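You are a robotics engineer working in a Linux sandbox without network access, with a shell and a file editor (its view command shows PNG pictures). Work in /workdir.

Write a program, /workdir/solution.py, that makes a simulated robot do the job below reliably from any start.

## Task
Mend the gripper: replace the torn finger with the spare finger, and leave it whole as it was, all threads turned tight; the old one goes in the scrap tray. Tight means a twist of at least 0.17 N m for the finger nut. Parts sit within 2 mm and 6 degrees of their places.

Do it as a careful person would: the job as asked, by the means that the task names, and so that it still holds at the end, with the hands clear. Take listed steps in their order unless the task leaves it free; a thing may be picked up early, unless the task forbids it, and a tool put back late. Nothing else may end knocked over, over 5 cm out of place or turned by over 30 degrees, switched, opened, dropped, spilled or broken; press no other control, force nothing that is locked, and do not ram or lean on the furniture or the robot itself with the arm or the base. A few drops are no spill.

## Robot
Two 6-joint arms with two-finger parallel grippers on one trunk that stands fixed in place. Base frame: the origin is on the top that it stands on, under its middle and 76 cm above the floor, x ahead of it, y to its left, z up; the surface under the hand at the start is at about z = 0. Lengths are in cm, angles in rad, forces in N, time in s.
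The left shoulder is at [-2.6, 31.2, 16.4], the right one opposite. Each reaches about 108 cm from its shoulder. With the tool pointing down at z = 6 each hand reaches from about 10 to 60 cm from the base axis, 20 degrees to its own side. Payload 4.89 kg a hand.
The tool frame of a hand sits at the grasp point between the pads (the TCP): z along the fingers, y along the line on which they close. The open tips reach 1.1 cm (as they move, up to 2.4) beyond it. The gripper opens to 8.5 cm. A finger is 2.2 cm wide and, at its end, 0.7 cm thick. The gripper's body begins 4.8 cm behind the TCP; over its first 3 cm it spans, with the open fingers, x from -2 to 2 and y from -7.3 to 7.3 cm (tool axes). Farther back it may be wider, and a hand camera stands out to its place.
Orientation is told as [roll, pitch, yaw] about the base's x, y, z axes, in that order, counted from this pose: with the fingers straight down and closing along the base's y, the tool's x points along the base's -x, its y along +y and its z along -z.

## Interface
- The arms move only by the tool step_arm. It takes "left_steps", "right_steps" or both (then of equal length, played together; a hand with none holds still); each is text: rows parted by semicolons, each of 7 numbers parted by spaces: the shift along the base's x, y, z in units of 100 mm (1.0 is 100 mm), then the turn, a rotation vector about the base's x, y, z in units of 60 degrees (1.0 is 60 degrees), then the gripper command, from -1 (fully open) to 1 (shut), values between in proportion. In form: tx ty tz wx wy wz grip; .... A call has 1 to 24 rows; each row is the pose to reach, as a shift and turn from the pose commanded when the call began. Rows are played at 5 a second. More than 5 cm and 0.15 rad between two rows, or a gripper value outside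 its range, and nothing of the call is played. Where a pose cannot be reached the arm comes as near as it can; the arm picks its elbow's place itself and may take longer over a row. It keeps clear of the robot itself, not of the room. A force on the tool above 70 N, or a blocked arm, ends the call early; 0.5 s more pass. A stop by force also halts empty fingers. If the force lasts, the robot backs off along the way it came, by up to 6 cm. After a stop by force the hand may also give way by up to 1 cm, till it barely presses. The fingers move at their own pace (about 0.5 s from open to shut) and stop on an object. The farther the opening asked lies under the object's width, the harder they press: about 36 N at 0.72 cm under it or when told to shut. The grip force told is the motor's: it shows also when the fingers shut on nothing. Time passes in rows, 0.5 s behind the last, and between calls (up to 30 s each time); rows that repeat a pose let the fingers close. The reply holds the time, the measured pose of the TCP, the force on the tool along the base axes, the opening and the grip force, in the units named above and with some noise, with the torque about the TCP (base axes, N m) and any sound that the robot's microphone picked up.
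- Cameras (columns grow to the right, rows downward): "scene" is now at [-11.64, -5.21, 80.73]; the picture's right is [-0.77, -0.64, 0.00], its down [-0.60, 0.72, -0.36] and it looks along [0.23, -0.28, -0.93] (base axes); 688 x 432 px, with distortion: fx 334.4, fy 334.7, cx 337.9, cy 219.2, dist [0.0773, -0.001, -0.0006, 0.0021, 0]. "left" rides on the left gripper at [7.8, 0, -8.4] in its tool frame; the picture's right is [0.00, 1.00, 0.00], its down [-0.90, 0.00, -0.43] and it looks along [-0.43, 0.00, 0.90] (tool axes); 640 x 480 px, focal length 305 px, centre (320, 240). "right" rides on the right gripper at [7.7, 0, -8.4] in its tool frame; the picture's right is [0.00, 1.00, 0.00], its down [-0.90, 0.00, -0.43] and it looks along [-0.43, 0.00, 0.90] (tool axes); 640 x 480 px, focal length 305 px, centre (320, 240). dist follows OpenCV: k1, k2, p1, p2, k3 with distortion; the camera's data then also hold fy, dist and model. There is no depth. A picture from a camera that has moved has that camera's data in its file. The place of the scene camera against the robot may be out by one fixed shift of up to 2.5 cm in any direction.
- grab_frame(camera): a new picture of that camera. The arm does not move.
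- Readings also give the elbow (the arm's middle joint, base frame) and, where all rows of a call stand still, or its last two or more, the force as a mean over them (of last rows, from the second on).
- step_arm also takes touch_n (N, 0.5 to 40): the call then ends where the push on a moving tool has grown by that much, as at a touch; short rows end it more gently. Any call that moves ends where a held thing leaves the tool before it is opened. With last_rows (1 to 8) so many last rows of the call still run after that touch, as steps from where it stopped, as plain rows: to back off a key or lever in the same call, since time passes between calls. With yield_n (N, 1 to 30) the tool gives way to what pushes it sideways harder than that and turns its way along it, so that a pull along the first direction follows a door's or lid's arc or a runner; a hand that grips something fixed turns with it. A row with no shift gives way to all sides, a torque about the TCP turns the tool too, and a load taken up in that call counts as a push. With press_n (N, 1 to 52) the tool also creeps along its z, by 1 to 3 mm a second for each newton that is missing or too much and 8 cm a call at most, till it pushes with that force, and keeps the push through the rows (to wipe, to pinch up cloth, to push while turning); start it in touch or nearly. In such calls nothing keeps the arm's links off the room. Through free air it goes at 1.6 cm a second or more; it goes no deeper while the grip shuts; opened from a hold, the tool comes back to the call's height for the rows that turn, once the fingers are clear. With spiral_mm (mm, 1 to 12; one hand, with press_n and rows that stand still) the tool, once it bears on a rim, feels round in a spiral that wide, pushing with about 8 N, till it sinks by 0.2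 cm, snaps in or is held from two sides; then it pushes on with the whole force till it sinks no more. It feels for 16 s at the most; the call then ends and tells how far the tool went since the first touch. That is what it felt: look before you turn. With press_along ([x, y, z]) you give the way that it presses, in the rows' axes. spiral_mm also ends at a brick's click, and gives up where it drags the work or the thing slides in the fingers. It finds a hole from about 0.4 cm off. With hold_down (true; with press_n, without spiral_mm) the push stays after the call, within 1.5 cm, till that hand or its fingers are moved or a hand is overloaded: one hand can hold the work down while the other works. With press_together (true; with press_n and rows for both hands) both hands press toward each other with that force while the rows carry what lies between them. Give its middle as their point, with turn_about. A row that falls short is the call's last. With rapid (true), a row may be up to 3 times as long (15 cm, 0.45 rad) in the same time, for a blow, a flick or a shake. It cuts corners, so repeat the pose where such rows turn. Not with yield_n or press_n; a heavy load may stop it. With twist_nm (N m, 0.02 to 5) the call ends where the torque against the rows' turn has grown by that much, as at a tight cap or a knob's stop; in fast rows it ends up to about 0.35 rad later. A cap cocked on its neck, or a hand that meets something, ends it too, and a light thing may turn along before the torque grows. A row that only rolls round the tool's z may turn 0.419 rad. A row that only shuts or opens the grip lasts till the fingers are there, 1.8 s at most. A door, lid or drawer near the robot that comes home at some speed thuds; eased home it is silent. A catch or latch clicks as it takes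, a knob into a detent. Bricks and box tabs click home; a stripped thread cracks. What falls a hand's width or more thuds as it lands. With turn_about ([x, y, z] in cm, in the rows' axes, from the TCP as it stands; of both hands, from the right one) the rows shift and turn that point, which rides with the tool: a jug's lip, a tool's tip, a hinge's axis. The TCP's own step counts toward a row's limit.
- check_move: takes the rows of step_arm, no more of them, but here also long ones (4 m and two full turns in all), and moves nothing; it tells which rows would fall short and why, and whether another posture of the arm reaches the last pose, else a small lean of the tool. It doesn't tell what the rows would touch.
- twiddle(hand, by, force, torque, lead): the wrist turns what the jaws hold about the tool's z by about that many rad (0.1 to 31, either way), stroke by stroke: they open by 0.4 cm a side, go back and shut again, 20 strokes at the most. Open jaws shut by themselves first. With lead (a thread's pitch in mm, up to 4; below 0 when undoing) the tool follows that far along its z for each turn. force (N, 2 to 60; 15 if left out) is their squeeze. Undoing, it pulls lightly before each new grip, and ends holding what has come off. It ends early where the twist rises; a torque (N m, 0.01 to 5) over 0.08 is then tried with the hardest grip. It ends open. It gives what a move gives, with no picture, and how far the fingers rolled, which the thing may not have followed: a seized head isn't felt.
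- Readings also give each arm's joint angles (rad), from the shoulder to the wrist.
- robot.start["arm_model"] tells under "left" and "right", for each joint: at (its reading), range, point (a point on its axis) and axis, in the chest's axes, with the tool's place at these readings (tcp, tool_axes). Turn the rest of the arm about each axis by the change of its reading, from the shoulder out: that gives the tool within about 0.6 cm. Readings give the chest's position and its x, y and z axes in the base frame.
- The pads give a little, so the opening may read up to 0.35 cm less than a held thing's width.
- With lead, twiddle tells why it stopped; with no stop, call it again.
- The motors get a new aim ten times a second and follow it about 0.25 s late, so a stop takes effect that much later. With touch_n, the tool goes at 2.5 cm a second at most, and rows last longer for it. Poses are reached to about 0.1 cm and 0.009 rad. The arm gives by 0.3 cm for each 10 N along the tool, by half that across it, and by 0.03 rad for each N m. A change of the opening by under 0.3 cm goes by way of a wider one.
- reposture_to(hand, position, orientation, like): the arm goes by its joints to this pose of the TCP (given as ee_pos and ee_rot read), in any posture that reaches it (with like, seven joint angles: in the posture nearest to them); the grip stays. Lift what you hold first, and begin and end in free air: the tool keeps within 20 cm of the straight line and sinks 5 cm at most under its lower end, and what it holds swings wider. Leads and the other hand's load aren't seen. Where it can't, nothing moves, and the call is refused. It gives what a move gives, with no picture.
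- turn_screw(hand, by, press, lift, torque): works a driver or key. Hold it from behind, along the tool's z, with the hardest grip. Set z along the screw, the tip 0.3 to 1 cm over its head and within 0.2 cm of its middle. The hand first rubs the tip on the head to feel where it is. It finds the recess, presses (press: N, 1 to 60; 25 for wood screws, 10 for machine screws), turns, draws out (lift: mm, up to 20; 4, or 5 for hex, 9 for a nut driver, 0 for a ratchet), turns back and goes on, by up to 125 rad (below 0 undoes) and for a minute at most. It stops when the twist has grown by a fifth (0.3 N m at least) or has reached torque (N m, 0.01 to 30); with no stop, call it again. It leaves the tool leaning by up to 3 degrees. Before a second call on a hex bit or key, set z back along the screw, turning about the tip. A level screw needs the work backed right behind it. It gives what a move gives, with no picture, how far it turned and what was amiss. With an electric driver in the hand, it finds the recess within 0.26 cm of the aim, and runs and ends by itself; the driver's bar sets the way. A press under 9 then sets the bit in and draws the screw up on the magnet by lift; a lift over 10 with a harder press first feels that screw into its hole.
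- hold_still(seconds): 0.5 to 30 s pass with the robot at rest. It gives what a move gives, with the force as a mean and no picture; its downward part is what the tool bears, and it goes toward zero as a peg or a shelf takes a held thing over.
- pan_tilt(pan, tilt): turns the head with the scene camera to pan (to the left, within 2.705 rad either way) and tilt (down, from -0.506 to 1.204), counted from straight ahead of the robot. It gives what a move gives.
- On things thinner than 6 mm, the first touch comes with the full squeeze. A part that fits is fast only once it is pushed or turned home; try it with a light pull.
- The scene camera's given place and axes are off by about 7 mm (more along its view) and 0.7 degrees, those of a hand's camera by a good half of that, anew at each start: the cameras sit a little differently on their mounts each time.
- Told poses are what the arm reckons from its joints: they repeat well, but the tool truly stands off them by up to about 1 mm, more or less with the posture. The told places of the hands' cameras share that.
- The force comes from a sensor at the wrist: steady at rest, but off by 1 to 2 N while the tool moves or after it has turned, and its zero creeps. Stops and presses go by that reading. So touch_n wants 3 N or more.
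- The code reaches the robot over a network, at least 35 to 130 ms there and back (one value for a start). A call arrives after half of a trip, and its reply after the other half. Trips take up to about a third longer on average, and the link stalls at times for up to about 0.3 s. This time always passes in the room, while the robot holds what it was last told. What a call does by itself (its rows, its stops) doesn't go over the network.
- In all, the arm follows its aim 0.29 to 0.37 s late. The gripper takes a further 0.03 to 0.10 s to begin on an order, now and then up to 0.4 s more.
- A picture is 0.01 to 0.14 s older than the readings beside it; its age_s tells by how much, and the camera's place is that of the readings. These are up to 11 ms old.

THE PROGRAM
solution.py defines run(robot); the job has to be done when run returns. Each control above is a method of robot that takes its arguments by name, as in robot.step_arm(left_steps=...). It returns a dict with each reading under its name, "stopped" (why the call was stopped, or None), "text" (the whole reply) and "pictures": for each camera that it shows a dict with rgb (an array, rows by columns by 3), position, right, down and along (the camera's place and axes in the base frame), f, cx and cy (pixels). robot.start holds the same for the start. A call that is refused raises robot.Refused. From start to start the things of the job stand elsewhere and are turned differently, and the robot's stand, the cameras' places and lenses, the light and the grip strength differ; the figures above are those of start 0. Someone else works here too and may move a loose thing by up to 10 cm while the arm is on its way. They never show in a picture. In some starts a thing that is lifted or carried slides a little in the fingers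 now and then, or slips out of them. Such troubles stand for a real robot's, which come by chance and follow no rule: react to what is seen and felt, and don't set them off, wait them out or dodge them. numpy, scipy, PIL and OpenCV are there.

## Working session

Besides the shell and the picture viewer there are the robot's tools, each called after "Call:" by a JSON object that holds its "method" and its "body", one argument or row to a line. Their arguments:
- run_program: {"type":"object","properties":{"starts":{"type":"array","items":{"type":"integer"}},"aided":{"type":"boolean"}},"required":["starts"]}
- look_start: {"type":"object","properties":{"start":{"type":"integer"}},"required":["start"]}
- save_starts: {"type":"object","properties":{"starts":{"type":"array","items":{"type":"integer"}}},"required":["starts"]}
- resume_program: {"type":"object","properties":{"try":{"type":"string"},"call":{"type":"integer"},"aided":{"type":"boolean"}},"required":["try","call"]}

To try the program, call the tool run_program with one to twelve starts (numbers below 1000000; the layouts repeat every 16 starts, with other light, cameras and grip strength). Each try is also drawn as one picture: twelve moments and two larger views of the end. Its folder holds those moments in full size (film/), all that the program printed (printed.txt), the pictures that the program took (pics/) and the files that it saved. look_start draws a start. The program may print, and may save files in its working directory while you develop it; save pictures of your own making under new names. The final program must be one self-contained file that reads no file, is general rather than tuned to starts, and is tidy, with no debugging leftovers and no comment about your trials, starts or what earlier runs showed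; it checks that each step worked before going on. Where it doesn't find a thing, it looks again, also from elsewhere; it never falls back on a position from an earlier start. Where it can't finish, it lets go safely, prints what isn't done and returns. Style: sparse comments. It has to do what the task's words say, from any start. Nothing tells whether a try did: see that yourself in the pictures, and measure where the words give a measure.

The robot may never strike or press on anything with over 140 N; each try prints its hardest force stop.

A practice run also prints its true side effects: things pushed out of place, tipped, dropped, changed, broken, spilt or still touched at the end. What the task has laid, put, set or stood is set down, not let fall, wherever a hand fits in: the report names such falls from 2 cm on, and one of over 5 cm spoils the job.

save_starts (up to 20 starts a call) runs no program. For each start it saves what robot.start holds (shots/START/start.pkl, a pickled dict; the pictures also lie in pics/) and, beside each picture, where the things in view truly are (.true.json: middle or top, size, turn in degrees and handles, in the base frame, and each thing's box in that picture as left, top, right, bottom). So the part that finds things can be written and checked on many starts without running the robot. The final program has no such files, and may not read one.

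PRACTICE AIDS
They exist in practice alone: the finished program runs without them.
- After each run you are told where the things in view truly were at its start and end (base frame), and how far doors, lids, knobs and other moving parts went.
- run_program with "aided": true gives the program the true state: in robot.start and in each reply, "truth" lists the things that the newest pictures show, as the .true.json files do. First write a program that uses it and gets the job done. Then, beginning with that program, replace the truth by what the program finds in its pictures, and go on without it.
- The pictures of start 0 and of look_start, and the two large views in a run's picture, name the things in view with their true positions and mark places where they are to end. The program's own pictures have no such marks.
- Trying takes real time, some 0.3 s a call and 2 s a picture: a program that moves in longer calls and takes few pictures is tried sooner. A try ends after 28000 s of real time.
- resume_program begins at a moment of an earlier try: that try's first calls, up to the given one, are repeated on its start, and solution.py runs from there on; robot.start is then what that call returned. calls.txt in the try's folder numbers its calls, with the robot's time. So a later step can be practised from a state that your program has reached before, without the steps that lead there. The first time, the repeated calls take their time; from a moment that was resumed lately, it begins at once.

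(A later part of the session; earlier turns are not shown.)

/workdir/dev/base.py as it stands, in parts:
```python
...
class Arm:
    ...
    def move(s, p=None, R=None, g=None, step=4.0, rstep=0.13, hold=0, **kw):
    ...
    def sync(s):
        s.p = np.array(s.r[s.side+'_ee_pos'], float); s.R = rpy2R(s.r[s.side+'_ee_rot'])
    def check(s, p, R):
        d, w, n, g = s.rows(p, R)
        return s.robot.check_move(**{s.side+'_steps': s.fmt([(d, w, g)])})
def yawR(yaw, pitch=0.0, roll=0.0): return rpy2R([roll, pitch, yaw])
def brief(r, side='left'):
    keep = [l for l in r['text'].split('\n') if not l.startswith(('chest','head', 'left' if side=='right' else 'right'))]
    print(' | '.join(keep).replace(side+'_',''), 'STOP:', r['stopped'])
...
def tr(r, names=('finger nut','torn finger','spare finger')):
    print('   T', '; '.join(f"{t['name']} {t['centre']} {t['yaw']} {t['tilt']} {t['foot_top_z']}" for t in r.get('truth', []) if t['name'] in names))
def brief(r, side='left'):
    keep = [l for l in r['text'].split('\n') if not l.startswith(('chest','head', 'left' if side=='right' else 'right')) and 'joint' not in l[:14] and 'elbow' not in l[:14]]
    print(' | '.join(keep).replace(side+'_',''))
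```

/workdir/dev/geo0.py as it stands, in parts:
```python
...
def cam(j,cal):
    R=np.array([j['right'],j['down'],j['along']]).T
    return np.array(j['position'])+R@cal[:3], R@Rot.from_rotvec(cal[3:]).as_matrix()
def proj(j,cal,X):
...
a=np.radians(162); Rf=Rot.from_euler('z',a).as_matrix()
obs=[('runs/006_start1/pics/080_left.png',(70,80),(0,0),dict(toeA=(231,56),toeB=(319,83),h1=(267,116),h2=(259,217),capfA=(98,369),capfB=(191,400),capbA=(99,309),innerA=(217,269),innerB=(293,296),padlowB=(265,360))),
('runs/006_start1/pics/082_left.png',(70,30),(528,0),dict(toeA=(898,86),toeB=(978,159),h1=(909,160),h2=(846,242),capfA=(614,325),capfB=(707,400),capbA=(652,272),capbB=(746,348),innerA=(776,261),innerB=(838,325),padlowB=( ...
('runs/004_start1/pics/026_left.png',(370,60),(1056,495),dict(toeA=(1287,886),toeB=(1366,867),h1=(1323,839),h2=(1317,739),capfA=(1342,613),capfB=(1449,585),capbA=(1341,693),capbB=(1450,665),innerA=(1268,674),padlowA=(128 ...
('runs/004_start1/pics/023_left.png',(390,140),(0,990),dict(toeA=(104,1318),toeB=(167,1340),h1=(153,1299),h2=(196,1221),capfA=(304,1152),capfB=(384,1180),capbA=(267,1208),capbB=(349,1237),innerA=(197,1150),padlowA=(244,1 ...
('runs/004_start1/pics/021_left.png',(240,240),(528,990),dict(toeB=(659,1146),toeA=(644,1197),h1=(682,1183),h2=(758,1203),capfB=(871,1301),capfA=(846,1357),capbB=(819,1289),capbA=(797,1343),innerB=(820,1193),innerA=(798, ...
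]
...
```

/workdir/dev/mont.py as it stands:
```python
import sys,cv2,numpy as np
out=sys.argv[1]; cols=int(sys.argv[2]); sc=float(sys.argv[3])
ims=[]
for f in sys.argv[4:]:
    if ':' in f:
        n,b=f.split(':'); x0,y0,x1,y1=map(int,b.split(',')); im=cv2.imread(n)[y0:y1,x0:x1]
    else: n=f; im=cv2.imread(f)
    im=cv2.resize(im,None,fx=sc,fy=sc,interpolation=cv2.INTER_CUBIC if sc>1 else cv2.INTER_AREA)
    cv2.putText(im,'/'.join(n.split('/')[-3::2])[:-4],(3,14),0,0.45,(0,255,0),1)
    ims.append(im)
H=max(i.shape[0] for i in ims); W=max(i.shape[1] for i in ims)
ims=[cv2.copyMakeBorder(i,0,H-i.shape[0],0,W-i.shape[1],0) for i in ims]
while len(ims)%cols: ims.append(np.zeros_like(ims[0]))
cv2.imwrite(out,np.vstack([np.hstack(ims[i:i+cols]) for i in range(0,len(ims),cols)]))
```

```bash
cd /workdir; cat > dev/vis.py <<'EOF'
import numpy as np
import cv2
from scipy.ndimage import map_coordinates
from scipy.optimize import least_squares
from scipy.spatial.transform import Rotation as Rot

EX, EY, EZ = np.eye(3)


def unit(v):
    v = np.asarray(v, float)
    return v / (np.linalg.norm(v, axis=-1, keepdims=True) + 1e-12)


def turn(w):
    return Rot.from_rotvec(w).as_matrix()


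def pose(p=(0, 0, 0), R=np.eye(3)):
    T = np.eye(4)
    T[:3, :3], T[:3, 3] = R, p
    return T


def inv(T):
    return pose(-T[:3, :3].T @ T[:3, 3], T[:3, :3].T)


def apply(T, X):
    return np.asarray(X, float) @ T[:3, :3].T + T[:3, 3]


class Box:
    def __init__(self, lo, hi):
        self.lo, self.hi = np.minimum(lo, hi).astype(float), np.maximum(lo, hi).astype(float)

    def hides(self, eye, X, pad=0.0):
        d = X - eye
        d = np.where(np.abs(d) < 1e-9, 1e-9, d)
        a, b = (self.lo - pad - eye) / d, (self.hi + pad - eye) / d
        near, far = np.minimum(a, b).max(1), np.maximum(a, b).min(1)
        return (near < far) & (near < 1) & (far > 0)


class Peg:
    def __init__(self, x, radius, z0, z1):
        self.c, self.r, self.z0, self.z1 = np.array([x, 0.0]), radius, z0, z1

    def hides(self, eye, X, pad=0.0):
        d = X - eye
        o = eye[:2] - self.c
        a, b = (d[:, :2] ** 2).sum(1) + 1e-12, d[:, :2] @ o
        root = np.sqrt(np.maximum(b * b - a * (o @ o - (self.r + pad) ** 2), 0))
        dz = np.where(np.abs(d[:, 2]) < 1e-9, 1e-9, d[:, 2])
        u, v = (self.z0 - pad - eye[2]) / dz, (self.z1 + pad - eye[2]) / dz
        near = np.maximum((-b - root) / a, np.minimum(u, v))
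        far = np.minimum((-b + root) / a, np.maximum(u, v))
        return (near < far) & (near < 1) & (far > 0)


METAL, ORANGE, BLUE, HOLE = range(4)


def line(a, b, n1, n2, kind, n):
    a, b = np.array(a, float), np.array(b, float)
    s = (np.arange(n)[:, None] + 1) / (n + 1)
    return np.hstack([a + s * (b - a), np.tile(np.r_[unit(b - a), n1, n2, kind], (n, 1))])


def ring(x, r, z, up, kind, n):
    a = np.arange(n) * 2 * np.pi / n
    out = np.c_[np.cos(a), np.sin(a), 0 * a]
    side = np.tile(up * EZ, (n, 1)) if kind == HOLE else out
    return np.hstack([r * out + [x, 0, z], np.cross(EZ, out), np.tile(up * EZ, (n, 1)), side, np.full((n, 1), kind)])


def finger_edges(toe=0.9, pin=-2.2, back=-3.8, heel=-4.7, front=-5.0, w=0.9, wp=0.9, th=0.8, top=4.85, low=2.0, r1=0.36, r2=0.3):
    E = []
    for s in (1, -1):
        y, yp, side = s * w, s * wp, s * EY
        E += [line((toe, y, th), (back, y, th), EZ, side, METAL, 14),
              line((toe, y, 0), (heel, y, 0), -EZ, side, METAL, 8),
              line((back, y, th), (back, y, top), EX, side, METAL, 8),
              line((heel, y, 0), (heel, y, low), -EX, side, METAL, 3),
              line((back, yp, top), (front, yp, top), EZ, side, ORANGE, 6),
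              line((front, yp, low), (front, yp, top), -EX, side, ORANGE, 8)]
    E += [line((toe, -w, th), (toe, w, th), EZ, EX, METAL, 8),
          line((toe, -w, 0), (toe, w, 0), -EZ, EX, METAL, 4),
          line((heel, -w, 0), (heel, w, 0), -EZ, -EX, METAL, 4),
          line((back, -wp, top), (back, wp, top), EZ, EX, ORANGE, 9),
          line((front, -wp, top), (front, wp, top), EZ, -EX, ORANGE, 9),
          line((front, -wp, low), (front, wp, low), -EZ, -EX, ORANGE, 6)]
    for x, r in ((0, r1), (pin, r2)):
        E += [ring(x, r, th, 1, HOLE, 12), ring(x, r, 0, -1, HOLE, 12)]
    return np.vstack(E)


def nut_edges(eye, head=1.12, shank=0.72, neck=1.9, top=3.2):
    E = [ring(0, head, top, 1, BLUE, 48), ring(0, head, neck, -1, BLUE, 32), ring(0, shank, 0, -1, BLUE, 32)]
    a, d = np.arctan2(eye[1], eye[0]), np.hypot(eye[0], eye[1])
    for r, z0, z1 in ((head, neck, top), (shank, 0, neck)):
        for s in (1, -1):
            b = a + s * np.arccos(min(r / (d + 1e-9), 1))
            out, fore = np.array([np.cos(b), np.sin(b), 0]), s * np.array([np.sin(b), -np.cos(b), 0])
            E.append(line(r * out + z0 * EZ, r * out + z1 * EZ, unit(out + fore), unit(out - fore), BLUE, 5))
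    return np.vstack(E)
EOF
cat > dev/geo1.py <<'EOF'
import sys; sys.path.insert(0,'dev')
from vis import *
import json
def load(f):
    j=json.load(open(f[:-4]+'.json')); j['rgb']=cv2.imread(f)[:,:,::-1].astype(np.float32); j['n']=f
    j['T']=pose(j['position'],Rot.from_matrix(np.array([j['right'],j['down'],j['along']]).T).as_matrix()); return j
def camT(j,cal): return j['T']@pose(cal[:3],turn(cal[3:]))
def proj(j,Tc,X):
    c=apply(inv(Tc),X); return np.c_[j['cx']+j['f']*c[:,0]/c[:,2], j['cy']+j['f']*c[:,1]/c[:,2]]
FN=dict(toe=0.9, pin=-2.2, back=-3.8, heel=-4.7, front=-5.0, w=0.9, wp=0.9, th=0.8, top=4.85, low=2.0, r1=0.36, r2=0.3)
NN=dict(head=1.12, shank=0.72, neck=1.9, top=3.2)
files=['003_start1/pics/006','003_start1/pics/010','004_start1/pics/018','004_start1/pics/021','004_start1/pics/023','004_start1/pics/026','004_start1/pics/031','006_start1/pics/080','006_start1/pics/082','006_start1/pics/102','006_start1/pics/104','005_start1/pics/054']
V=[load(f'runs/{f}_left.png') for f in files]
def unpack(x):
    cal=x[:6]; fd=dict(zip(FN,x[6:18])); nd=dict(zip(NN,x[18:22]))
    return cal,fd,nd,dict(spare=pose([x[22],x[23],0],turn(EZ*x[24])),n1=pose(x[25:28]),n2=pose(x[28:31]))
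x=np.r_[np.zeros(6),list(FN.values()),list(NN.values()),10.95,-26.77,np.radians(162),14,-17.1,7.4,14,-4.9,7.4]
def use(j,k):
    if k=='n1': return '003_start1' in j['n'] or '004_start1' in j['n']
    if k=='n2': return not any(s in j['n'] for s in ['/026','/031','/102','/104','/021'])
    return not any(s in j['n'] for s in ['/031'])
def edges(j,k,x):
    cal,fd,nd,P=unpack(x); Tc=camT(j,cal); eye=apply(inv(P[k]),Tc[:3,3])
    return (finger_edges(**fd) if k=='spare' else nut_edges(eye,**nd)),eye,Tc,P[k],fd,nd
def match(j,k,x,win):
    E,eye,Tc,T,fd,nd=edges(j,k,x); X=E[:,:3]; d=unit(eye-X); f1=(E[:,6:9]*d).sum(1); f2=(E[:,9:12]*d).sum(1); kind=E[:,12]
    if k=='spare':
        sol=[Box((fd['toe'],-.9,0),(fd['heel'],.9,fd['th'])),Box((fd['back'],-.9,0),(fd['heel'],.9,4.85)),Box((fd['back'],-.9,fd['low']),(fd['front'],.9,4.85))]
        ok=(np.maximum(f1,f2)>0.15)&~((kind==ORANGE)&(np.minimum(f1,f2)>0)&(E[:,8]>0.5)&(E[:,9]<-0.5))
        ok&=~((kind==METAL)&(E[:,8]<-0.5)&(f1<0))
        for b in sol: ok&=~b.hides(eye,X,-0.04)
    else:
        sol=[Peg(0,nd['head'],nd['neck'],nd['top']),Peg(0,nd['shank'],0,nd['neck'])]
        ok=f1*f2<0
        for b in sol: ok&=~b.hides(eye,eye+(X-eye)*2,-0.03)
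    uv=proj(j,Tc,apply(T,X)); t=unit(proj(j,Tc,apply(T,X+0.01*E[:,3:6]))-uv); n=np.c_[-t[:,1],t[:,0]]
    ok&=(uv[:,0]>8)&(uv[:,0]<632)&(uv[:,1]>8)&(uv[:,1]<472)
    s=np.arange(-win-1,win+1.01,0.5)
    Q=uv[:,None,None]+s[None,:,None,None]*n[:,None,None]+np.array([-1,0,1])[None,None,:,None]*t[:,None,None]
    C=np.stack([map_coordinates(j['rgb'][:,:,c],[Q[...,1],Q[...,0]],order=1).mean(2) for c in range(3)],-1)
    D=C[:,4:]-C[:,:-4]; g=np.where(((kind==METAL)|(kind==HOLE))[:,None],np.abs(D.mean(2)),np.abs(D[...,0]-D[...,2])); s=s[2:-2]
    i=np.clip(np.argmax(g*np.exp(-0.5*(s/win)**2),1),1,len(s)-2); r=np.arange(len(i))
    a,b,c=g[r,i-1],g[r,i],g[r,i+1]; ok&=(b>=a)&(b>=c)&(b>12)
    off=s[i]+0.25*(a-c)/(a-2*b+c-1e-9)
    return ok,uv+off[:,None]*n,n
for win in (8,5,3,2,2,2):
    M=[(j,k)+match(j,k,x,win) for j in V for k in ('spare','n1','n2') if use(j,k)]
    def res(x,full=False):
        r=[]
        for j,k,ok,q,n in M:
            E,eye,Tc,T,fd,nd=edges(j,k,x); r.append(((proj(j,Tc,apply(T,E[ok,:3]))-q[ok])*n[ok]).sum(1))
        if full: return r
        pw=50 if win>3 else 3
        return np.r_[np.concatenate(r),x[:3]/0.4,x[3:6]/0.01,(x[6:22]-np.r_[list(FN.values()),list(NN.values())])*pw]
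    x=least_squares(res,x,loss='cauchy',f_scale=max(0.5,win/4)).x
    r=res(x,True); print(win,len(np.concatenate(r)),np.median(np.abs(np.concatenate(r))))
cal,fd,nd,P=unpack(x); np.set_printoptions(precision=3,suppress=True)
print(cal,{k:round(v,3) for k,v in fd.items()},{k:round(v,3) for k,v in nd.items()},x[22:],np.degrees(x[24]))
tiles=[]
for (j,k,ok,q,n),rr in zip(M,r):
    if ok.sum()<10: continue
    E,eye,Tc,T,fd,nd=edges(j,k,x); uv=proj(j,Tc,apply(T,E[ok,:3])); c=((uv.min(0)+uv.max(0))/2).astype(int); S=int(max(np.ptp(uv,axis=0).max()/2+6,30)); z=150/S
    im=cv2.warpAffine(j['rgb'][:,:,::-1].astype(np.uint8),np.array([[z,0,150-z*c[0]],[0,z,150-z*c[1]]]),(300,300),flags=cv2.INTER_CUBIC)
    for p in uv: cv2.circle(im,tuple(np.round((p-c)*z+150).astype(int)),1,(0,255,0),-1)
    cv2.putText(im,'%.2f'%np.median(np.abs(rr)),(3,14),0,0.5,(0,255,255),1); tiles.append(im)
while len(tiles)%6: tiles.append(tiles[0]*0)
cv2.imwrite('pics/a.png',np.vstack([np.hstack(tiles[i:i+6]) for i in range(0,len(tiles),6)]))
EOF
time python3 dev/geo1.py
```

```text
8 1620 0.41445293162634245
5 1919 0.29914422662438667
3 1833 0.28029883462537286
2 1569 0.2110574131747159
2 1605 0.2194828428741858
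2 1599 0.21210689691866147
[ 0.168  0.134  0.551 -0.002 -0.004 -0.002] {'toe': np.float64(0.928), 'pin': np.float64(-2.434), 'back': np.float64(-3.712), 'heel': np.float64(-4.739), 'front': np.float64(-5.049), 'w': np.float64(0.898), 'wp': np.float64(0.918), 'th': np.float64(0.821), 'top': np.float64(4.843), 'low': np.float64(2.001), 'r1': np.float64(0.308), 'r2': np.float64(0.0)} {'head': np.float64(1.145), 'shank': np.float64(0.676), 'neck': np.float64(2.24), 'top': np.float64(3.145)} [ 10.977 -26.751   2.818  13.992 -17.099   7.506  13.979  -4.894   7.493] 161.44406394702787
real	0m21.473s
user	0m25.335s
sys	0m0.172s
```

View /workdir/pics/a.png

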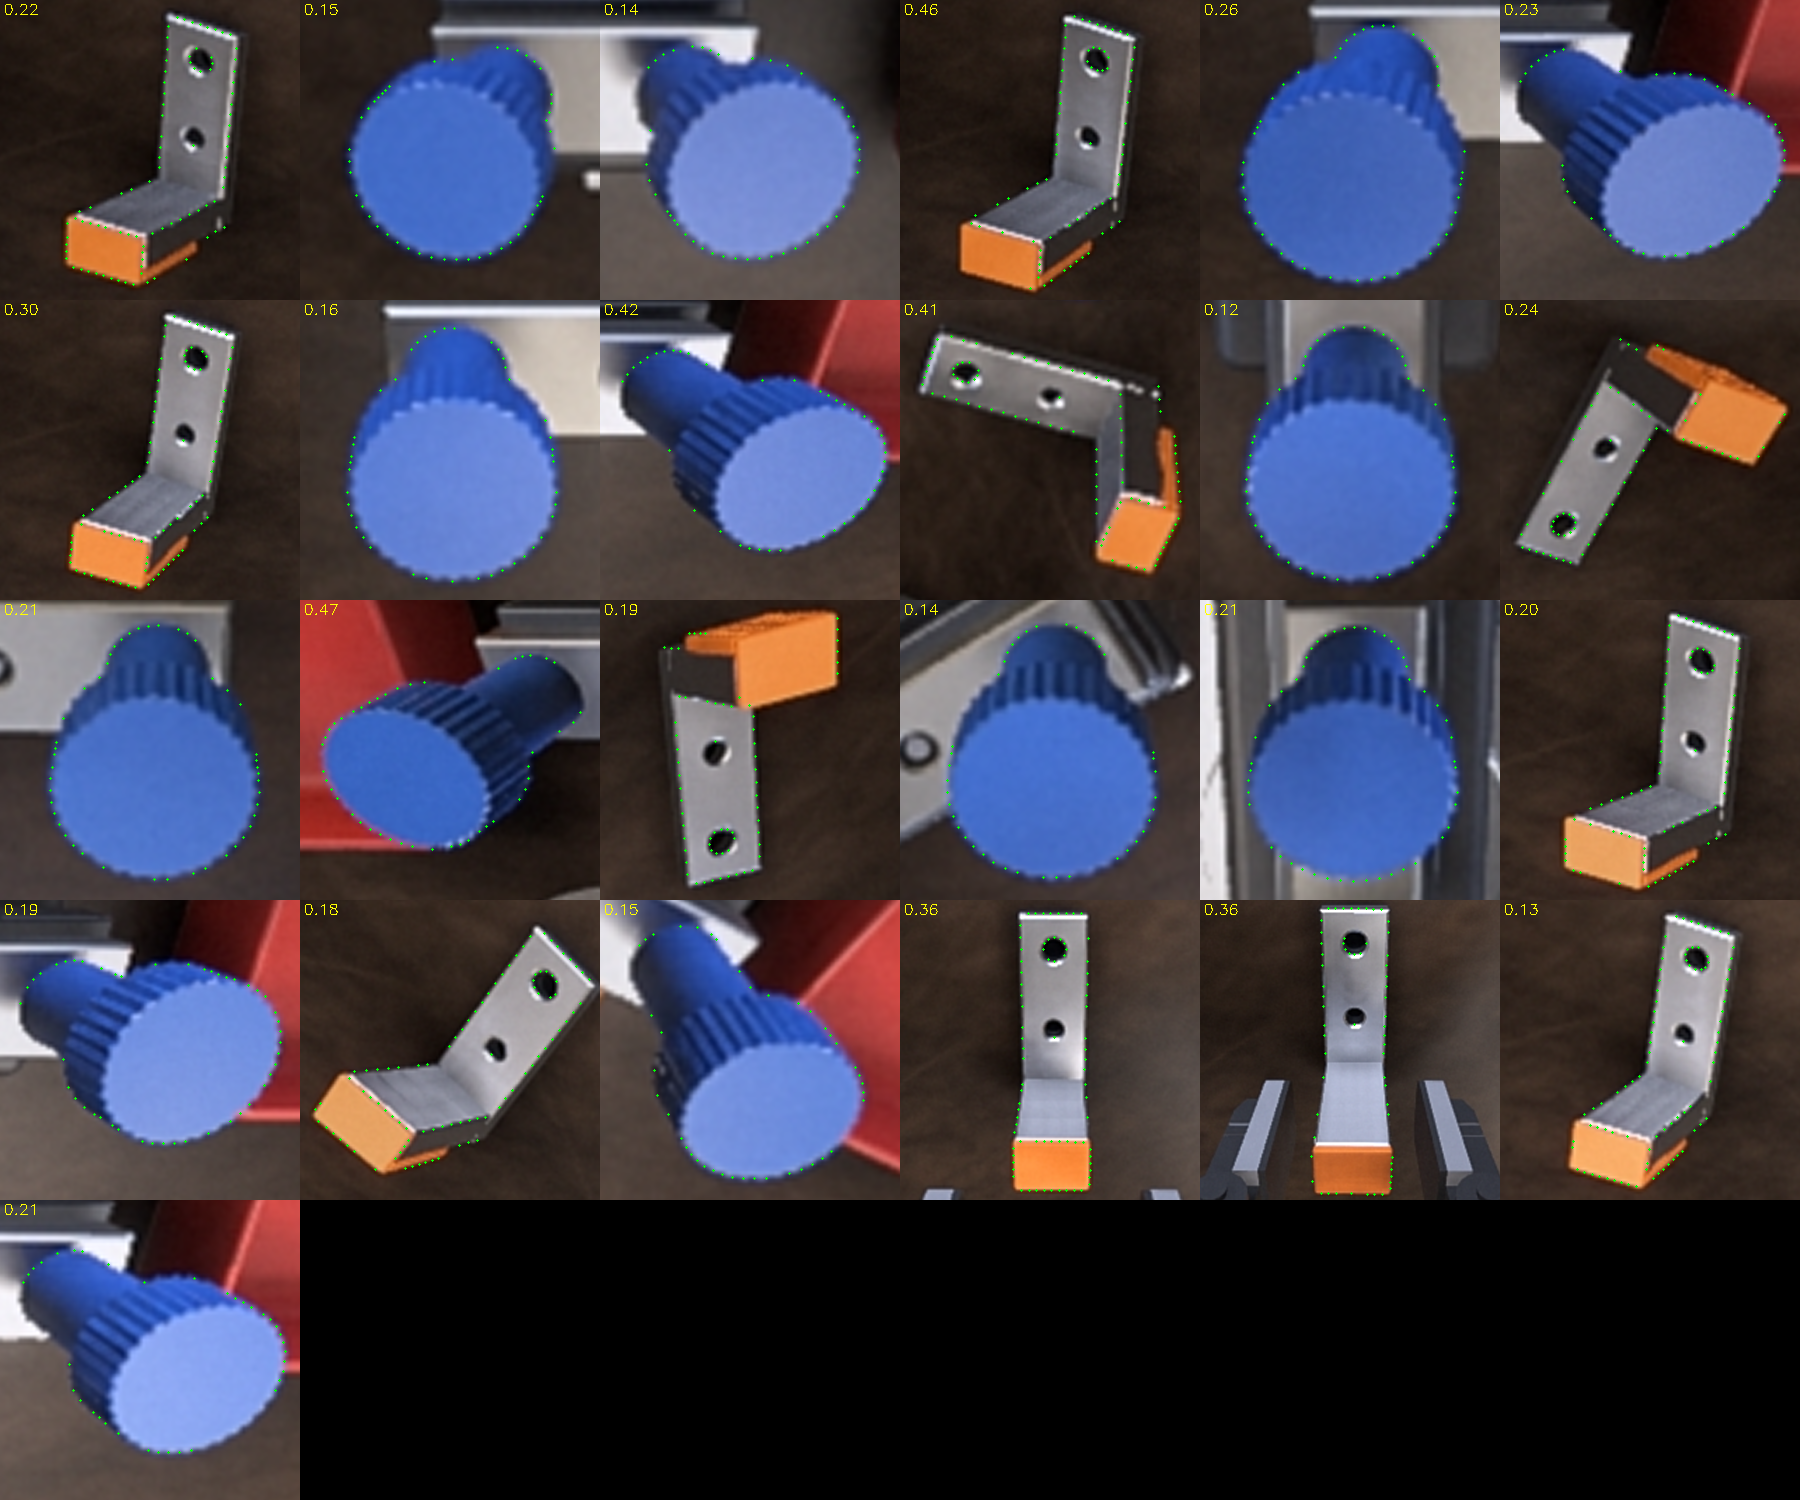

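```bash
cd /workdir
cat dev/base.py > solution.py; cat >> solution.py <<'EOF'
def G(gap): return 1-2*gap/8.5
def run(robot):
    L = Arm(robot, 'left'); L.g = 1
    def go(p, R=None, pic=False, **k):
        r = L.move(p, R, **k); brief(r)
        if pic: tr(robot.grab_frame(camera='left'))
    for p, y in [((5.6,-9,4.4),-0.47),((7.6,-10,4.4),-0.47),((0.8,-15.3,4.4),-0.38),((2,-21,4.4),-0.5),((0,-29.3,4.4),-1.78),((4.8,-26.2,4.4),0.38),((2.6,-14.4,4.4),-2.67),((8,0,8),0),((5,0,20),0),((8,0,20),-3.1),((10,0,30),0),((14,0,30),0),((14,0,20),0),((0,-8,8),-1.57),((6,-33,5),0),((14,-22.7,11),1.57)]:
        print(p, y, L.check(p, yawR(y))['text'])
    go([14, -17.1, 15], yawR(0), hold=2, pic=True)
    e = np.array([14,-17.1,12.2]) - L.r['left_ee_pos']
    go(L.p+e, hold=2, pic=True)
    go(L.p-[0,0,1.2], step=0.05, touch_n=3, pic=True)
    go(None, g=G(3.2), hold=3, pic=True)
    for i in range(4):
        r = robot.twiddle(hand='left', by=31, force=15, torque=0.25, lead=1.0); brief(r)
        tr(robot.grab_frame(camera='left'))
        if r['stopped']: break
    L.r = r; L.sync()
    go(None, g=1, hold=4)
    m0 = L.r['left_moment']
    go(None, R=Rot.from_rotvec([0,0,-0.3]).as_matrix()@L.R, rstep=0.013, twist_nm=0.2, pic=True)
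    go(None, hold=3)
    go(None, g=G(3.2), hold=3, pic=True)
    robot.grab_frame(camera='scene')
EOF
```

```text
(no output)
```

Call:
{"method": "resume_program", "body": {
  "try": "005_start1",
  "call": 44,
  "aided": true
}}

```text
start 1: the program ran to its end; ended at 404 s after 35 calls; force stops 0; side effects: none; picture: runs/007_start1/film.png
truly, at the start (base frame, cm): gripper finger middle [14.0, -6.9, 9.0], turned 90.0 degrees; spare finger middle [12.9, -27.4, 2.4], turned 162.0 degrees; finger nut middle [14.0, -4.9, 9.0], turned -90.0 degrees; finger nut middle [14.0, -17.1, 9.0], turned -90.0 degrees; torn finger middle [14.0, -15.1, 9.0], turned -90.0 degrees; scrap top [12.8, 7.5, 0.4], turned -90.0 degrees; yellow jar lid middle [51.2, 0.6, 8.5], turned -90.0 degrees; flux remover bottle middle [28.0, -48.0, 11.2], turned 110.0 degrees; preheater dial middle [47.3, -45.5, 2.7], turned to 0.0 degrees (shut 0.0, open 180.0); washer jar middle [51.2, 0.6, 4.8], turned -90.0 degrees; sticky note pad middle [41.0, 6.1, 0.9], turned -70.0 degrees; steel washer middle [51.1, 0.5, 1.5], turned -30.0 degrees; yellow pencil middle [46.4, 7.4, 0.4], turned -92.0 degrees; circuit board middle [39.0, -40.0, 0.7], turned -94.0 degrees; driver bit middle [42.9, 10.2, 0.3], turned -88.0 degrees; small screwdriver middle [36.3, 10.6, 0.7], turned -53.0 degrees
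truly, at the end (base frame, cm): gripper finger middle [14.0, -6.9, 9.0], turned 90.0 degrees; spare finger middle [12.9, -27.4, 2.4], turned 162.0 degrees; finger nut middle [14.0, -4.9, 9.0], turned -90.0 degrees; finger nut middle [14.0, -17.1, 9.0], turned -20.0 degrees; torn finger middle [14.0, -15.1, 9.0], turned -90.0 degrees; scrap top [12.8, 7.5, 0.4], turned -90.0 degrees; marker pen middle [26.0, -15.0, 0.9], turned -78.0 degrees; eraser middle [25.0, -2.0, 0.6], turned -110.0 degrees; sponge middle [27.0, -32.0, 1.6]; scrap tray middle [12.8, 7.5, 1.4], turned -90.0 degrees; aa battery middle [44.3, -21.2, 0.7], turned 10.0 degrees; aa battery middle [44.6, -18.2, 0.7], turned 5.0 degrees; aa battery middle [45.0, -14.8, 0.7], turned 0.0 degrees; flux remover bottle middle [28.0, -48.0, 11.2], turned 110.0 degrees; circuit board middle [39.0, -40.0, 0.7], turned -94.0 degrees; sticky note pad middle [41.0, 6.1, 0.9], turned -70.0 degrees
truly, parts that move: preheater dial turns from 0 (shut) to 180 (open) degrees: 0 at the start, 0 to 0 on the way, 0 at the end; flux remover bottle trigger turns from 0 (shut) to 20 (open) degrees: -0 at the start, -0 to -0 on the way, -0 at the end
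.4] 162.0 0 [0.0, 4.9]; finger nut [14.0, -4.9, 9.0] -90.0 0 [7.4, 10.6]; finger nut [14.0, -17.1, 9.6] -1.0 0 [8.0, 11.2]; torn finger [14.0, -15.1, 9.0] -90.0 0 [6.6, 11.5]
time: 322.1 | ee_pos: [13.97, -17.13, 11.17] | ee_rot: [-0.007, 0.003, 2.452] | wrist_force: [-0.9, 0.2, 0.5] | mean force: [-0.96, -0.05, 0.39] | moment: [0.02, -0.23, -0.07] | finger_gap: 3.4 | grasp_force: 0.1 | fingers rolled: 19.548 | strokes: 7
   T spare finger [12.9, -27.4, 2.4] 162.0 0 [0.0, 4.9]; finger nut [14.0, -4.9, 9.0] -90.0 0 [7.4, 10.6]; finger nut [14.0, -17.1, 9.3] -40.0 0 [7.7, 10.9]; torn finger [14.0, -15.1, 9.0] -90.0 0 [6.6, 11.5]
time: 397.4 | ee_pos: [14.0, -17.07, 11.08] | ee_rot: [0.01, 0.007, -2.726] | wrist_force: [-1.2, 0.1, 0.5] | mean force: [-1.03, -0.16, 0.51] | moment: [0.04, -0.29, -0.06] | finger_gap: 3.4 | grasp_force: 0.0 | fingers rolled: 17.907 | strokes: 8 | stopped: the twist at the wrist rose to the torque asked for
   T spare finger [12.9, -27.4, 2.4] 162.0 0 [0.0, 4.9]; finger nut [14.0, -4.9, 9.0] -90.0 0 [7.4, 10.6]; finger nut [14.0, -17.1, 9.0] -20.0 0 [7.4, 10.6]; torn finger [14.0, -15.1, 9.0] -90.0 0 [6.6, 11.5]
time: 399.4 | ee_pos: [14.0, -17.07, 11.1] | ee_rot: [0.01, 0.007, -2.726] | wrist_force: [-0.9, -0.1, 1.2] | mean force: [-0.99, -0.17, 1.14] | moment: [0.04, -0.24, -0.07] | finger_gap: 2.29 | grasp_force: 27.7
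time: 400.5 | ee_pos: [14.0, -17.07, 11.1] | ee_rot: [0.01, 0.007, -2.735] | wrist_force: [0.0, 0.2, 0.4] | moment: [-0.02, -0.04, -0.15] | finger_gap: 2.29 | grasp_force: 27.7 | stopped in row 3 (left hand): the torque grew by the amount asked; the commanded pose is now the measured one
   T spare finger [12.9, -27.4, 2.4] 162.0 0 [0.0, 4.9]; finger nut [14.0, -4.9, 9.0] -90.0 0 [7.4, 10.6]; finger nut [14.0, -17.1, 9.0] -20.0 0 [7.4, 10.6]; torn finger [14.0, -15.1, 9.0] -90.0 0 [6.6, 11.5]
time: 402.2 | ee_pos: [14.0, -17.07, 11.1] | ee_rot: [0.011, 0.007, -2.731] | wrist_force: [0.2, -0.1, -0.2] | mean force: [0.12, 0.14, 0.05] | moment: [0.01, -0.01, -0.04] | finger_gap: 2.29 | grasp_force: 28.4
time: 403.9 | ee_pos: [14.0, -17.06, 11.09] | ee_rot: [0.009, 0.007, -2.731] | wrist_force: [0.2, 0.3, -0.2] | mean force: [-0.1, 0.24, -0.19] | moment: [-0.02, 0.03, -0.01] | finger_gap: 3.24 | grasp_force: 0.1
   T spare finger [12.9, -27.4, 2.4] 162.0 0 [0.0, 4.9]; finger nut [14.0, -4.9, 9.0] -90.0 0 [7.4, 10.6]; finger nut [14.0, -17.1, 9.0] -20.0 0 [7.4, 10.6]; torn finger [14.0, -15.1, 9.0] -90.0 0 [6.6, 11.5]
```

Call:
{"method": "save_starts", "body": {
  "starts": [16,17,18,20,34,50,29,45]
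}}

```text
shots/16: start.pkl, pics/000_scene.true.json, pics/000_right.true.json, pics/000_left.true.json
shots/17: start.pkl, pics/000_scene.true.json, pics/000_right.true.json, pics/000_left.true.json
shots/18: start.pkl, pics/000_scene.true.json, pics/000_right.true.json, pics/000_left.true.json
shots/20: start.pkl, pics/000_scene.true.json, pics/000_right.true.json, pics/000_left.true.json
shots/34: start.pkl, pics/000_scene.true.json, pics/000_right.true.json, pics/000_left.true.json
shots/50: start.pkl, pics/000_scene.true.json, pics/000_right.true.json, pics/000_left.true.json
shots/29: start.pkl, pics/000_scene.true.json, pics/000_right.true.json, pics/000_left.true.json
shots/45: start.pkl, pics/000_scene.true.json, pics/000_right.true.json, pics/000_left.true.json
```

```bash
cd /workdir; cut -c1-420 runs/007_start1/printed.txt | sed 's/spare finger [^;]*; finger nut [^;]*;//'; python3 -c "
import json,pickle,numpy as np
for s in [0,16,1,17,2,18,34,50,4,20,13,29,45]:
    d=pickle.load(open(f'shots/{s}/start.pkl','rb')); p=d['pictures']['left']
    print(s,d['left_ee_pos'],d['right_ee_pos'],d['right_joint angles'][0],p['f'],np.round(p['position']-d['left_ee_pos'],2),p['along'],p['rgb'].shape,[(t['centre'],t['yaw']) for t in json.load(open(f'shots/{s}/pics/000_scene.true.json'))['things'] if t['name'] in('spare finger','torn finger')])
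"
```

```text
(5.6, -9, 4.4) -0.47 every row is in reach
(7.6, -10, 4.4) -0.47 every row is in reach
(0.8, -15.3, 4.4) -0.38 left hand would fall short: row 1 (row 1: the arm would meet the robot's body; short by 2.4 cm and 0.052 rad; no clear posture reaches the last pose from here; it does with the tool turned by [-0.105, 0.244, 0.0] rad about the base axes)
(2, -21, 4.4) -0.5 every row is in reach
(0, -29.3, 4.4) -1.78 every row is in reach
(4.8, -26.2, 4.4) 0.38 every row is in reach
(2.6, -14.4, 4.4) -2.67 left hand would fall short: row 1 (row 1: the arm would meet the robot's body; short by 1.0 cm and 0.157 rad; no clear posture reaches the last pose from here; it does with the tool turned by [0.227, 0.122, 0.0] rad about the base axes)
(8, 0, 8) 0 left hand would fall short: row 1 (row 1: the arm would meet the robot's body; short by 2.6 cm and 0.0 rad; no clear posture reaches the last pose from here; it does with the tool turned by [-0.192, 0.192, 0.0] rad about the base axes)
(5, 0, 20) 0 left hand would fall short: row 1 (row 1: the arm would meet the robot's body; short by 2.8 cm and 0.0 rad; no clear posture reaches the last pose from here; it does with the tool turned by [-0.192, 0.192, 0.0] rad about the base axes)
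(8, 0, 20) -3.1 every row is in reach
(10, 0, 30) 0 every row is in reach
(14, 0, 30) 0 every row is in reach
(14, 0, 20) 0 every row is in reach
(0, -8, 8) -1.57 left hand would fall short: row 1 (row 1: the arm would meet the robot's body; short by 4.2 cm and 0.314 rad; no clear posture reaches the last pose from here; it does with the tool turned by [0.0, 0.262, 0.0] rad about the base axes)
(6, -33, 5) 0 left hand would fall short: row 1 (row 1: the arm would meet the other arm; short by 7.0 cm and 0.0 rad; no clear posture reaches the last pose from here)
(14, -22.7, 11) 1.57 every row is in reach
time: 250.3 | ee_pos: [14.01, -17.15, 15.06] | ee_rot: [-0.003, -0.004, -0.005] | wrist_force: [0.0, 0.0, 0.2] | mean force: [-0.26, -0.4, 0.13] | moment: [0.02, 0.01, 0.0] | finger_gap: 2.29 | grasp_force: 27.9
   T  finger nut [14.0, -17.2, 13.3] -1.0 0 [11.7, 14.9]; torn finger [14.0, -15.1, 9.0] -90.0 0 [6.6, 11.5]
time: 251.7 | ee_pos: [13.98, -17.05, 12.16] | ee_rot: [-0.003, -0.004, -0.005] | wrist_force: [0.1, -0.7, 0.9] | mean force: [0.06, -0.69, 0.05] | moment: [0.12, 0.02, 0.01] | finger_gap: 2.29 | grasp_force: 27.7
   T  finger nut [14.0, -17.1, 10.4] -1.0 0 [8.8, 12.0]; torn finger [14.0, -15.1, 9.0] -90.0 0 [6.6, 11.5]
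time: 255.8 | ee_pos: [13.99, -17.09, 11.34] | ee_rot: [-0.003, -0.004, -0.005] | wrist_force: [0.0, -0.2, 0.3] | moment: [0.03, 0.02, -0.01] | finger_gap: 2.29 | grasp_force: 27.5 | stopped in row 17 (left hand): the force on the tool changed by as much as was asked; the commanded pose now lies on the row's line, as far along as the tool got
   T  finger nut [14.0, -17.1, 9.6] -1.0 0 [8.0, 11.2]; torn finger [14.0, -15.1, 9.0] -90.0 0 [6.6, 11.5]
time: 257.7 | ee_pos: [13.99, -17.09, 11.34] | ee_rot: [-0.003, -0.004, -0.005] | wrist_force: [0.2, 0.0, -0.2] | mean force: [-0.15, -0.04, -0.11] | moment: [-0.01, 0.03, -0.01] | finger_gap: 3.2 | grasp_force: 0.1
   T  finger nut [14.0, -17.1, 9.6] -1.0 0 [8.0, 11.2]; torn finger [14.0, -15.1, 9.0] -90.0 0 [6.6, 11.5]
time: 322.1 | ee_pos: [13.97, -17.13, 11.17] | ee_rot: [-0.007, 0.003, 2.452] | wrist_force: [-0.9, 0.2, 0.5] | mean force: [-0.96, -0.05, 0.39] | moment: [0.02, -0.23, -0.07] | finger_gap: 3.4 | grasp_force: 0.1 | fingers rolled: 19.548 | strokes: 7
   T  finger nut [14.0, -17.1, 9.3] -40.0 0 [7.7, 10.9]; torn finger [14.0, -15.1, 9.0] -90.0 0 [6.6, 11.5]
time: 397.4 | ee_pos: [14.0, -17.07, 11.08] | ee_rot: [0.01, 0.007, -2.726] | wrist_force: [-1.2, 0.1, 0.5] | mean force: [-1.03, -0.16, 0.51] | moment: [0.04, -0.29, -0.06] | finger_gap: 3.4 | grasp_force: 0.0 | fingers rolled: 17.907 | strokes: 8 | stopped: the twist at the wrist rose to the torque asked for
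   T  finger nut [14.0, -17.1, 9.0] -20.0 0 [7.4, 10.6]; torn finger [14.0, -15.1, 9.0] -90.0 0 [6.6, 11.5]
time: 399.4 | ee_pos: [14.0, -17.07, 11.1] | ee_rot: [0.01, 0.007, -2.726] | wrist_force: [-0.9, -0.1, 1.2] | mean force: [-0.99, -0.17, 1.14] | moment: [0.04, -0.24, -0.07] | finger_gap: 2.29 | grasp_force: 27.7
time: 400.5 | ee_pos: [14.0, -17.07, 11.1] | ee_rot: [0.01, 0.007, -2.735] | wrist_force: [0.0, 0.2, 0.4] | moment: [-0.02, -0.04, -0.15] | finger_gap: 2.29 | grasp_force: 27.7 | stopped in row 3 (left hand): the torque grew by the amount asked; the commanded pose is now the measured one
   T  finger nut [14.0, -17.1, 9.0] -20.0 0 [7.4, 10.6]; torn finger [14.0, -15.1, 9.0] -90.0 0 [6.6, 11.5]
time: 402.2 | ee_pos: [14.0, -17.07, 11.1] | ee_rot: [0.011, 0.007, -2.731] | wrist_force: [0.2, -0.1, -0.2] | mean force: [0.12, 0.14, 0.05] | moment: [0.01, -0.01, -0.04] | finger_gap: 2.29 | grasp_force: 28.4
time: 403.9 | ee_pos: [14.0, -17.06, 11.09] | ee_rot: [0.009, 0.007, -2.731] | wrist_force: [0.2, 0.3, -0.2] | mean force: [-0.1, 0.24, -0.19] | moment: [-0.02, 0.03, -0.01] | finger_gap: 3.24 | grasp_force: 0.1
   T  finger nut [14.0, -17.1, 9.0] -20.0 0 [7.4, 10.6]; torn finger [14.0, -15.1, 9.0] -90.0 0 [6.6, 11.5]
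0 [38.81, -1.28, 36.22] [42.69, -51.62, 32.2] -0.616 305.0 [-7.8   0.04  8.39] [ 4.310e-01 -3.000e-04 -9.023e-01] (480, 640, 3) [([2.6, -27.1, 2.4], -158.0), ([14.0, -20.1, 9.0], -90.0)]
16 [56.11, -0.69, 30.63] [40.93, -62.56, 35.29] -0.869 305.0 [-7.67  0.01  8.47] [ 4.308e-01 -7.000e-04 -9.025e-01] (480, 640, 3) [([2.7, -27.1, 2.4], -158.0), ([14.0, -20.1, 9.0], -90.0)]
1 [38.77, -1.67, 37.46] [44.78, -65.75, 30.27] -0.848 305.0 [-7.66 -0.01  8.45] [ 4.312e-01 -8.000e-04 -9.023e-01] (480, 640, 3) [([12.9, -27.4, 2.4], 162.0), ([14.0, -15.1, 9.0], -90.0)]
17 [46.76, -8.35, 33.77] [41.23, -60.17, 29.25] -0.82 305.0 [-7.69 -0.03  8.45] [ 4.318e-01  8.000e-04 -9.020e-01] (480, 640, 3) [([12.9, -27.4, 2.4], 162.0), ([14.0, -15.1, 9.0], -90.0)]
2 [38.76, -2.84, 34.14] [65.37, -28.21, 27.22] 0.007 305.0 [-7.69  0.    8.45] [ 0.4311 -0.001  -0.9023] (480, 640, 3) [([8.3, -19.5, 2.4], -77.0), ([14.0, -25.1, 9.0], -90.0)]
18 [38.69, -3.59, 38.08] [65.34, -28.14, 27.2] 0.007 305.0 [-7.71 -0.04  8.39] [ 0.4289 -0.0015 -0.9033] (480, 640, 3) [([8.3, -19.5, 2.4], -77.0), ([14.0, -25.1, 9.0], -90.0)]
34 [55.95, -4.84, 31.76] [65.34, -28.14, 27.24] 0.007 305.0 [-7.72  0.    8.45] [ 0.4313 -0.0013 -0.9022] (480, 640, 3) [([8.3, -19.5, 2.4], -77.0), ([14.0, -25.1, 9.0], -90.0)]
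50 [38.15, -7.3, 36.65] [65.35, -28.2, 27.18] 0.007 305.0 [-7.66 -0.01  8.43] [ 4.300e-01 -7.000e-04 -9.028e-01] (480, 640, 3) [([8.3, -19.5, 2.4], -77.0), ([14.0, -25.1, 9.0], -90.0)]
4 [38.59, -4.45, 31.91] [45.94, -52.92, 36.13] -0.597 305.0 [-7.72  0.02  8.47] [ 0.4287  0.0016 -0.9035] (480, 640, 3) [([14.0, -20.1, 9.0], -90.0)]
20 [56.07, -1.15, 35.7] [44.17, -55.22, 38.85] -0.67 305.0 [-7.64  0.03  8.49] [ 0.4303 -0.0012 -0.9027] (480, 640, 3) [([14.0, -20.1, 9.0], -90.0)]
13 [47.16, -5.24, 39.24] [42.6, -51.34, 31.56] -0.611 305.0 [-7.67 -0.02  8.45] [ 0.4285  0.0029 -0.9035] (480, 640, 3) [([5.6, -9.0, 2.4], 153.0), ([14.0, -15.1, 9.0], -90.0)]
29 [47.2, -5.45, 39.68] [43.43, -67.23, 30.57] -0.894 305.0 [-7.68  0.02  8.47] [ 4.312e-01  2.000e-04 -9.023e-01] (480, 640, 3) [([5.6, -9.0, 2.4], 153.0), ([14.0, -15.1, 9.0], -90.0)]
45 [38.66, -4.49, 29.81] [34.32, -50.12, 31.22] -0.75 305.0 [-7.71  0.01  8.45] [ 4.315e-01 -6.000e-04 -9.022e-01] (480, 640, 3) [([5.6, -9.0, 2.4], 153.0), ([14.0, -15.1, 9.0], -90.0)]
```

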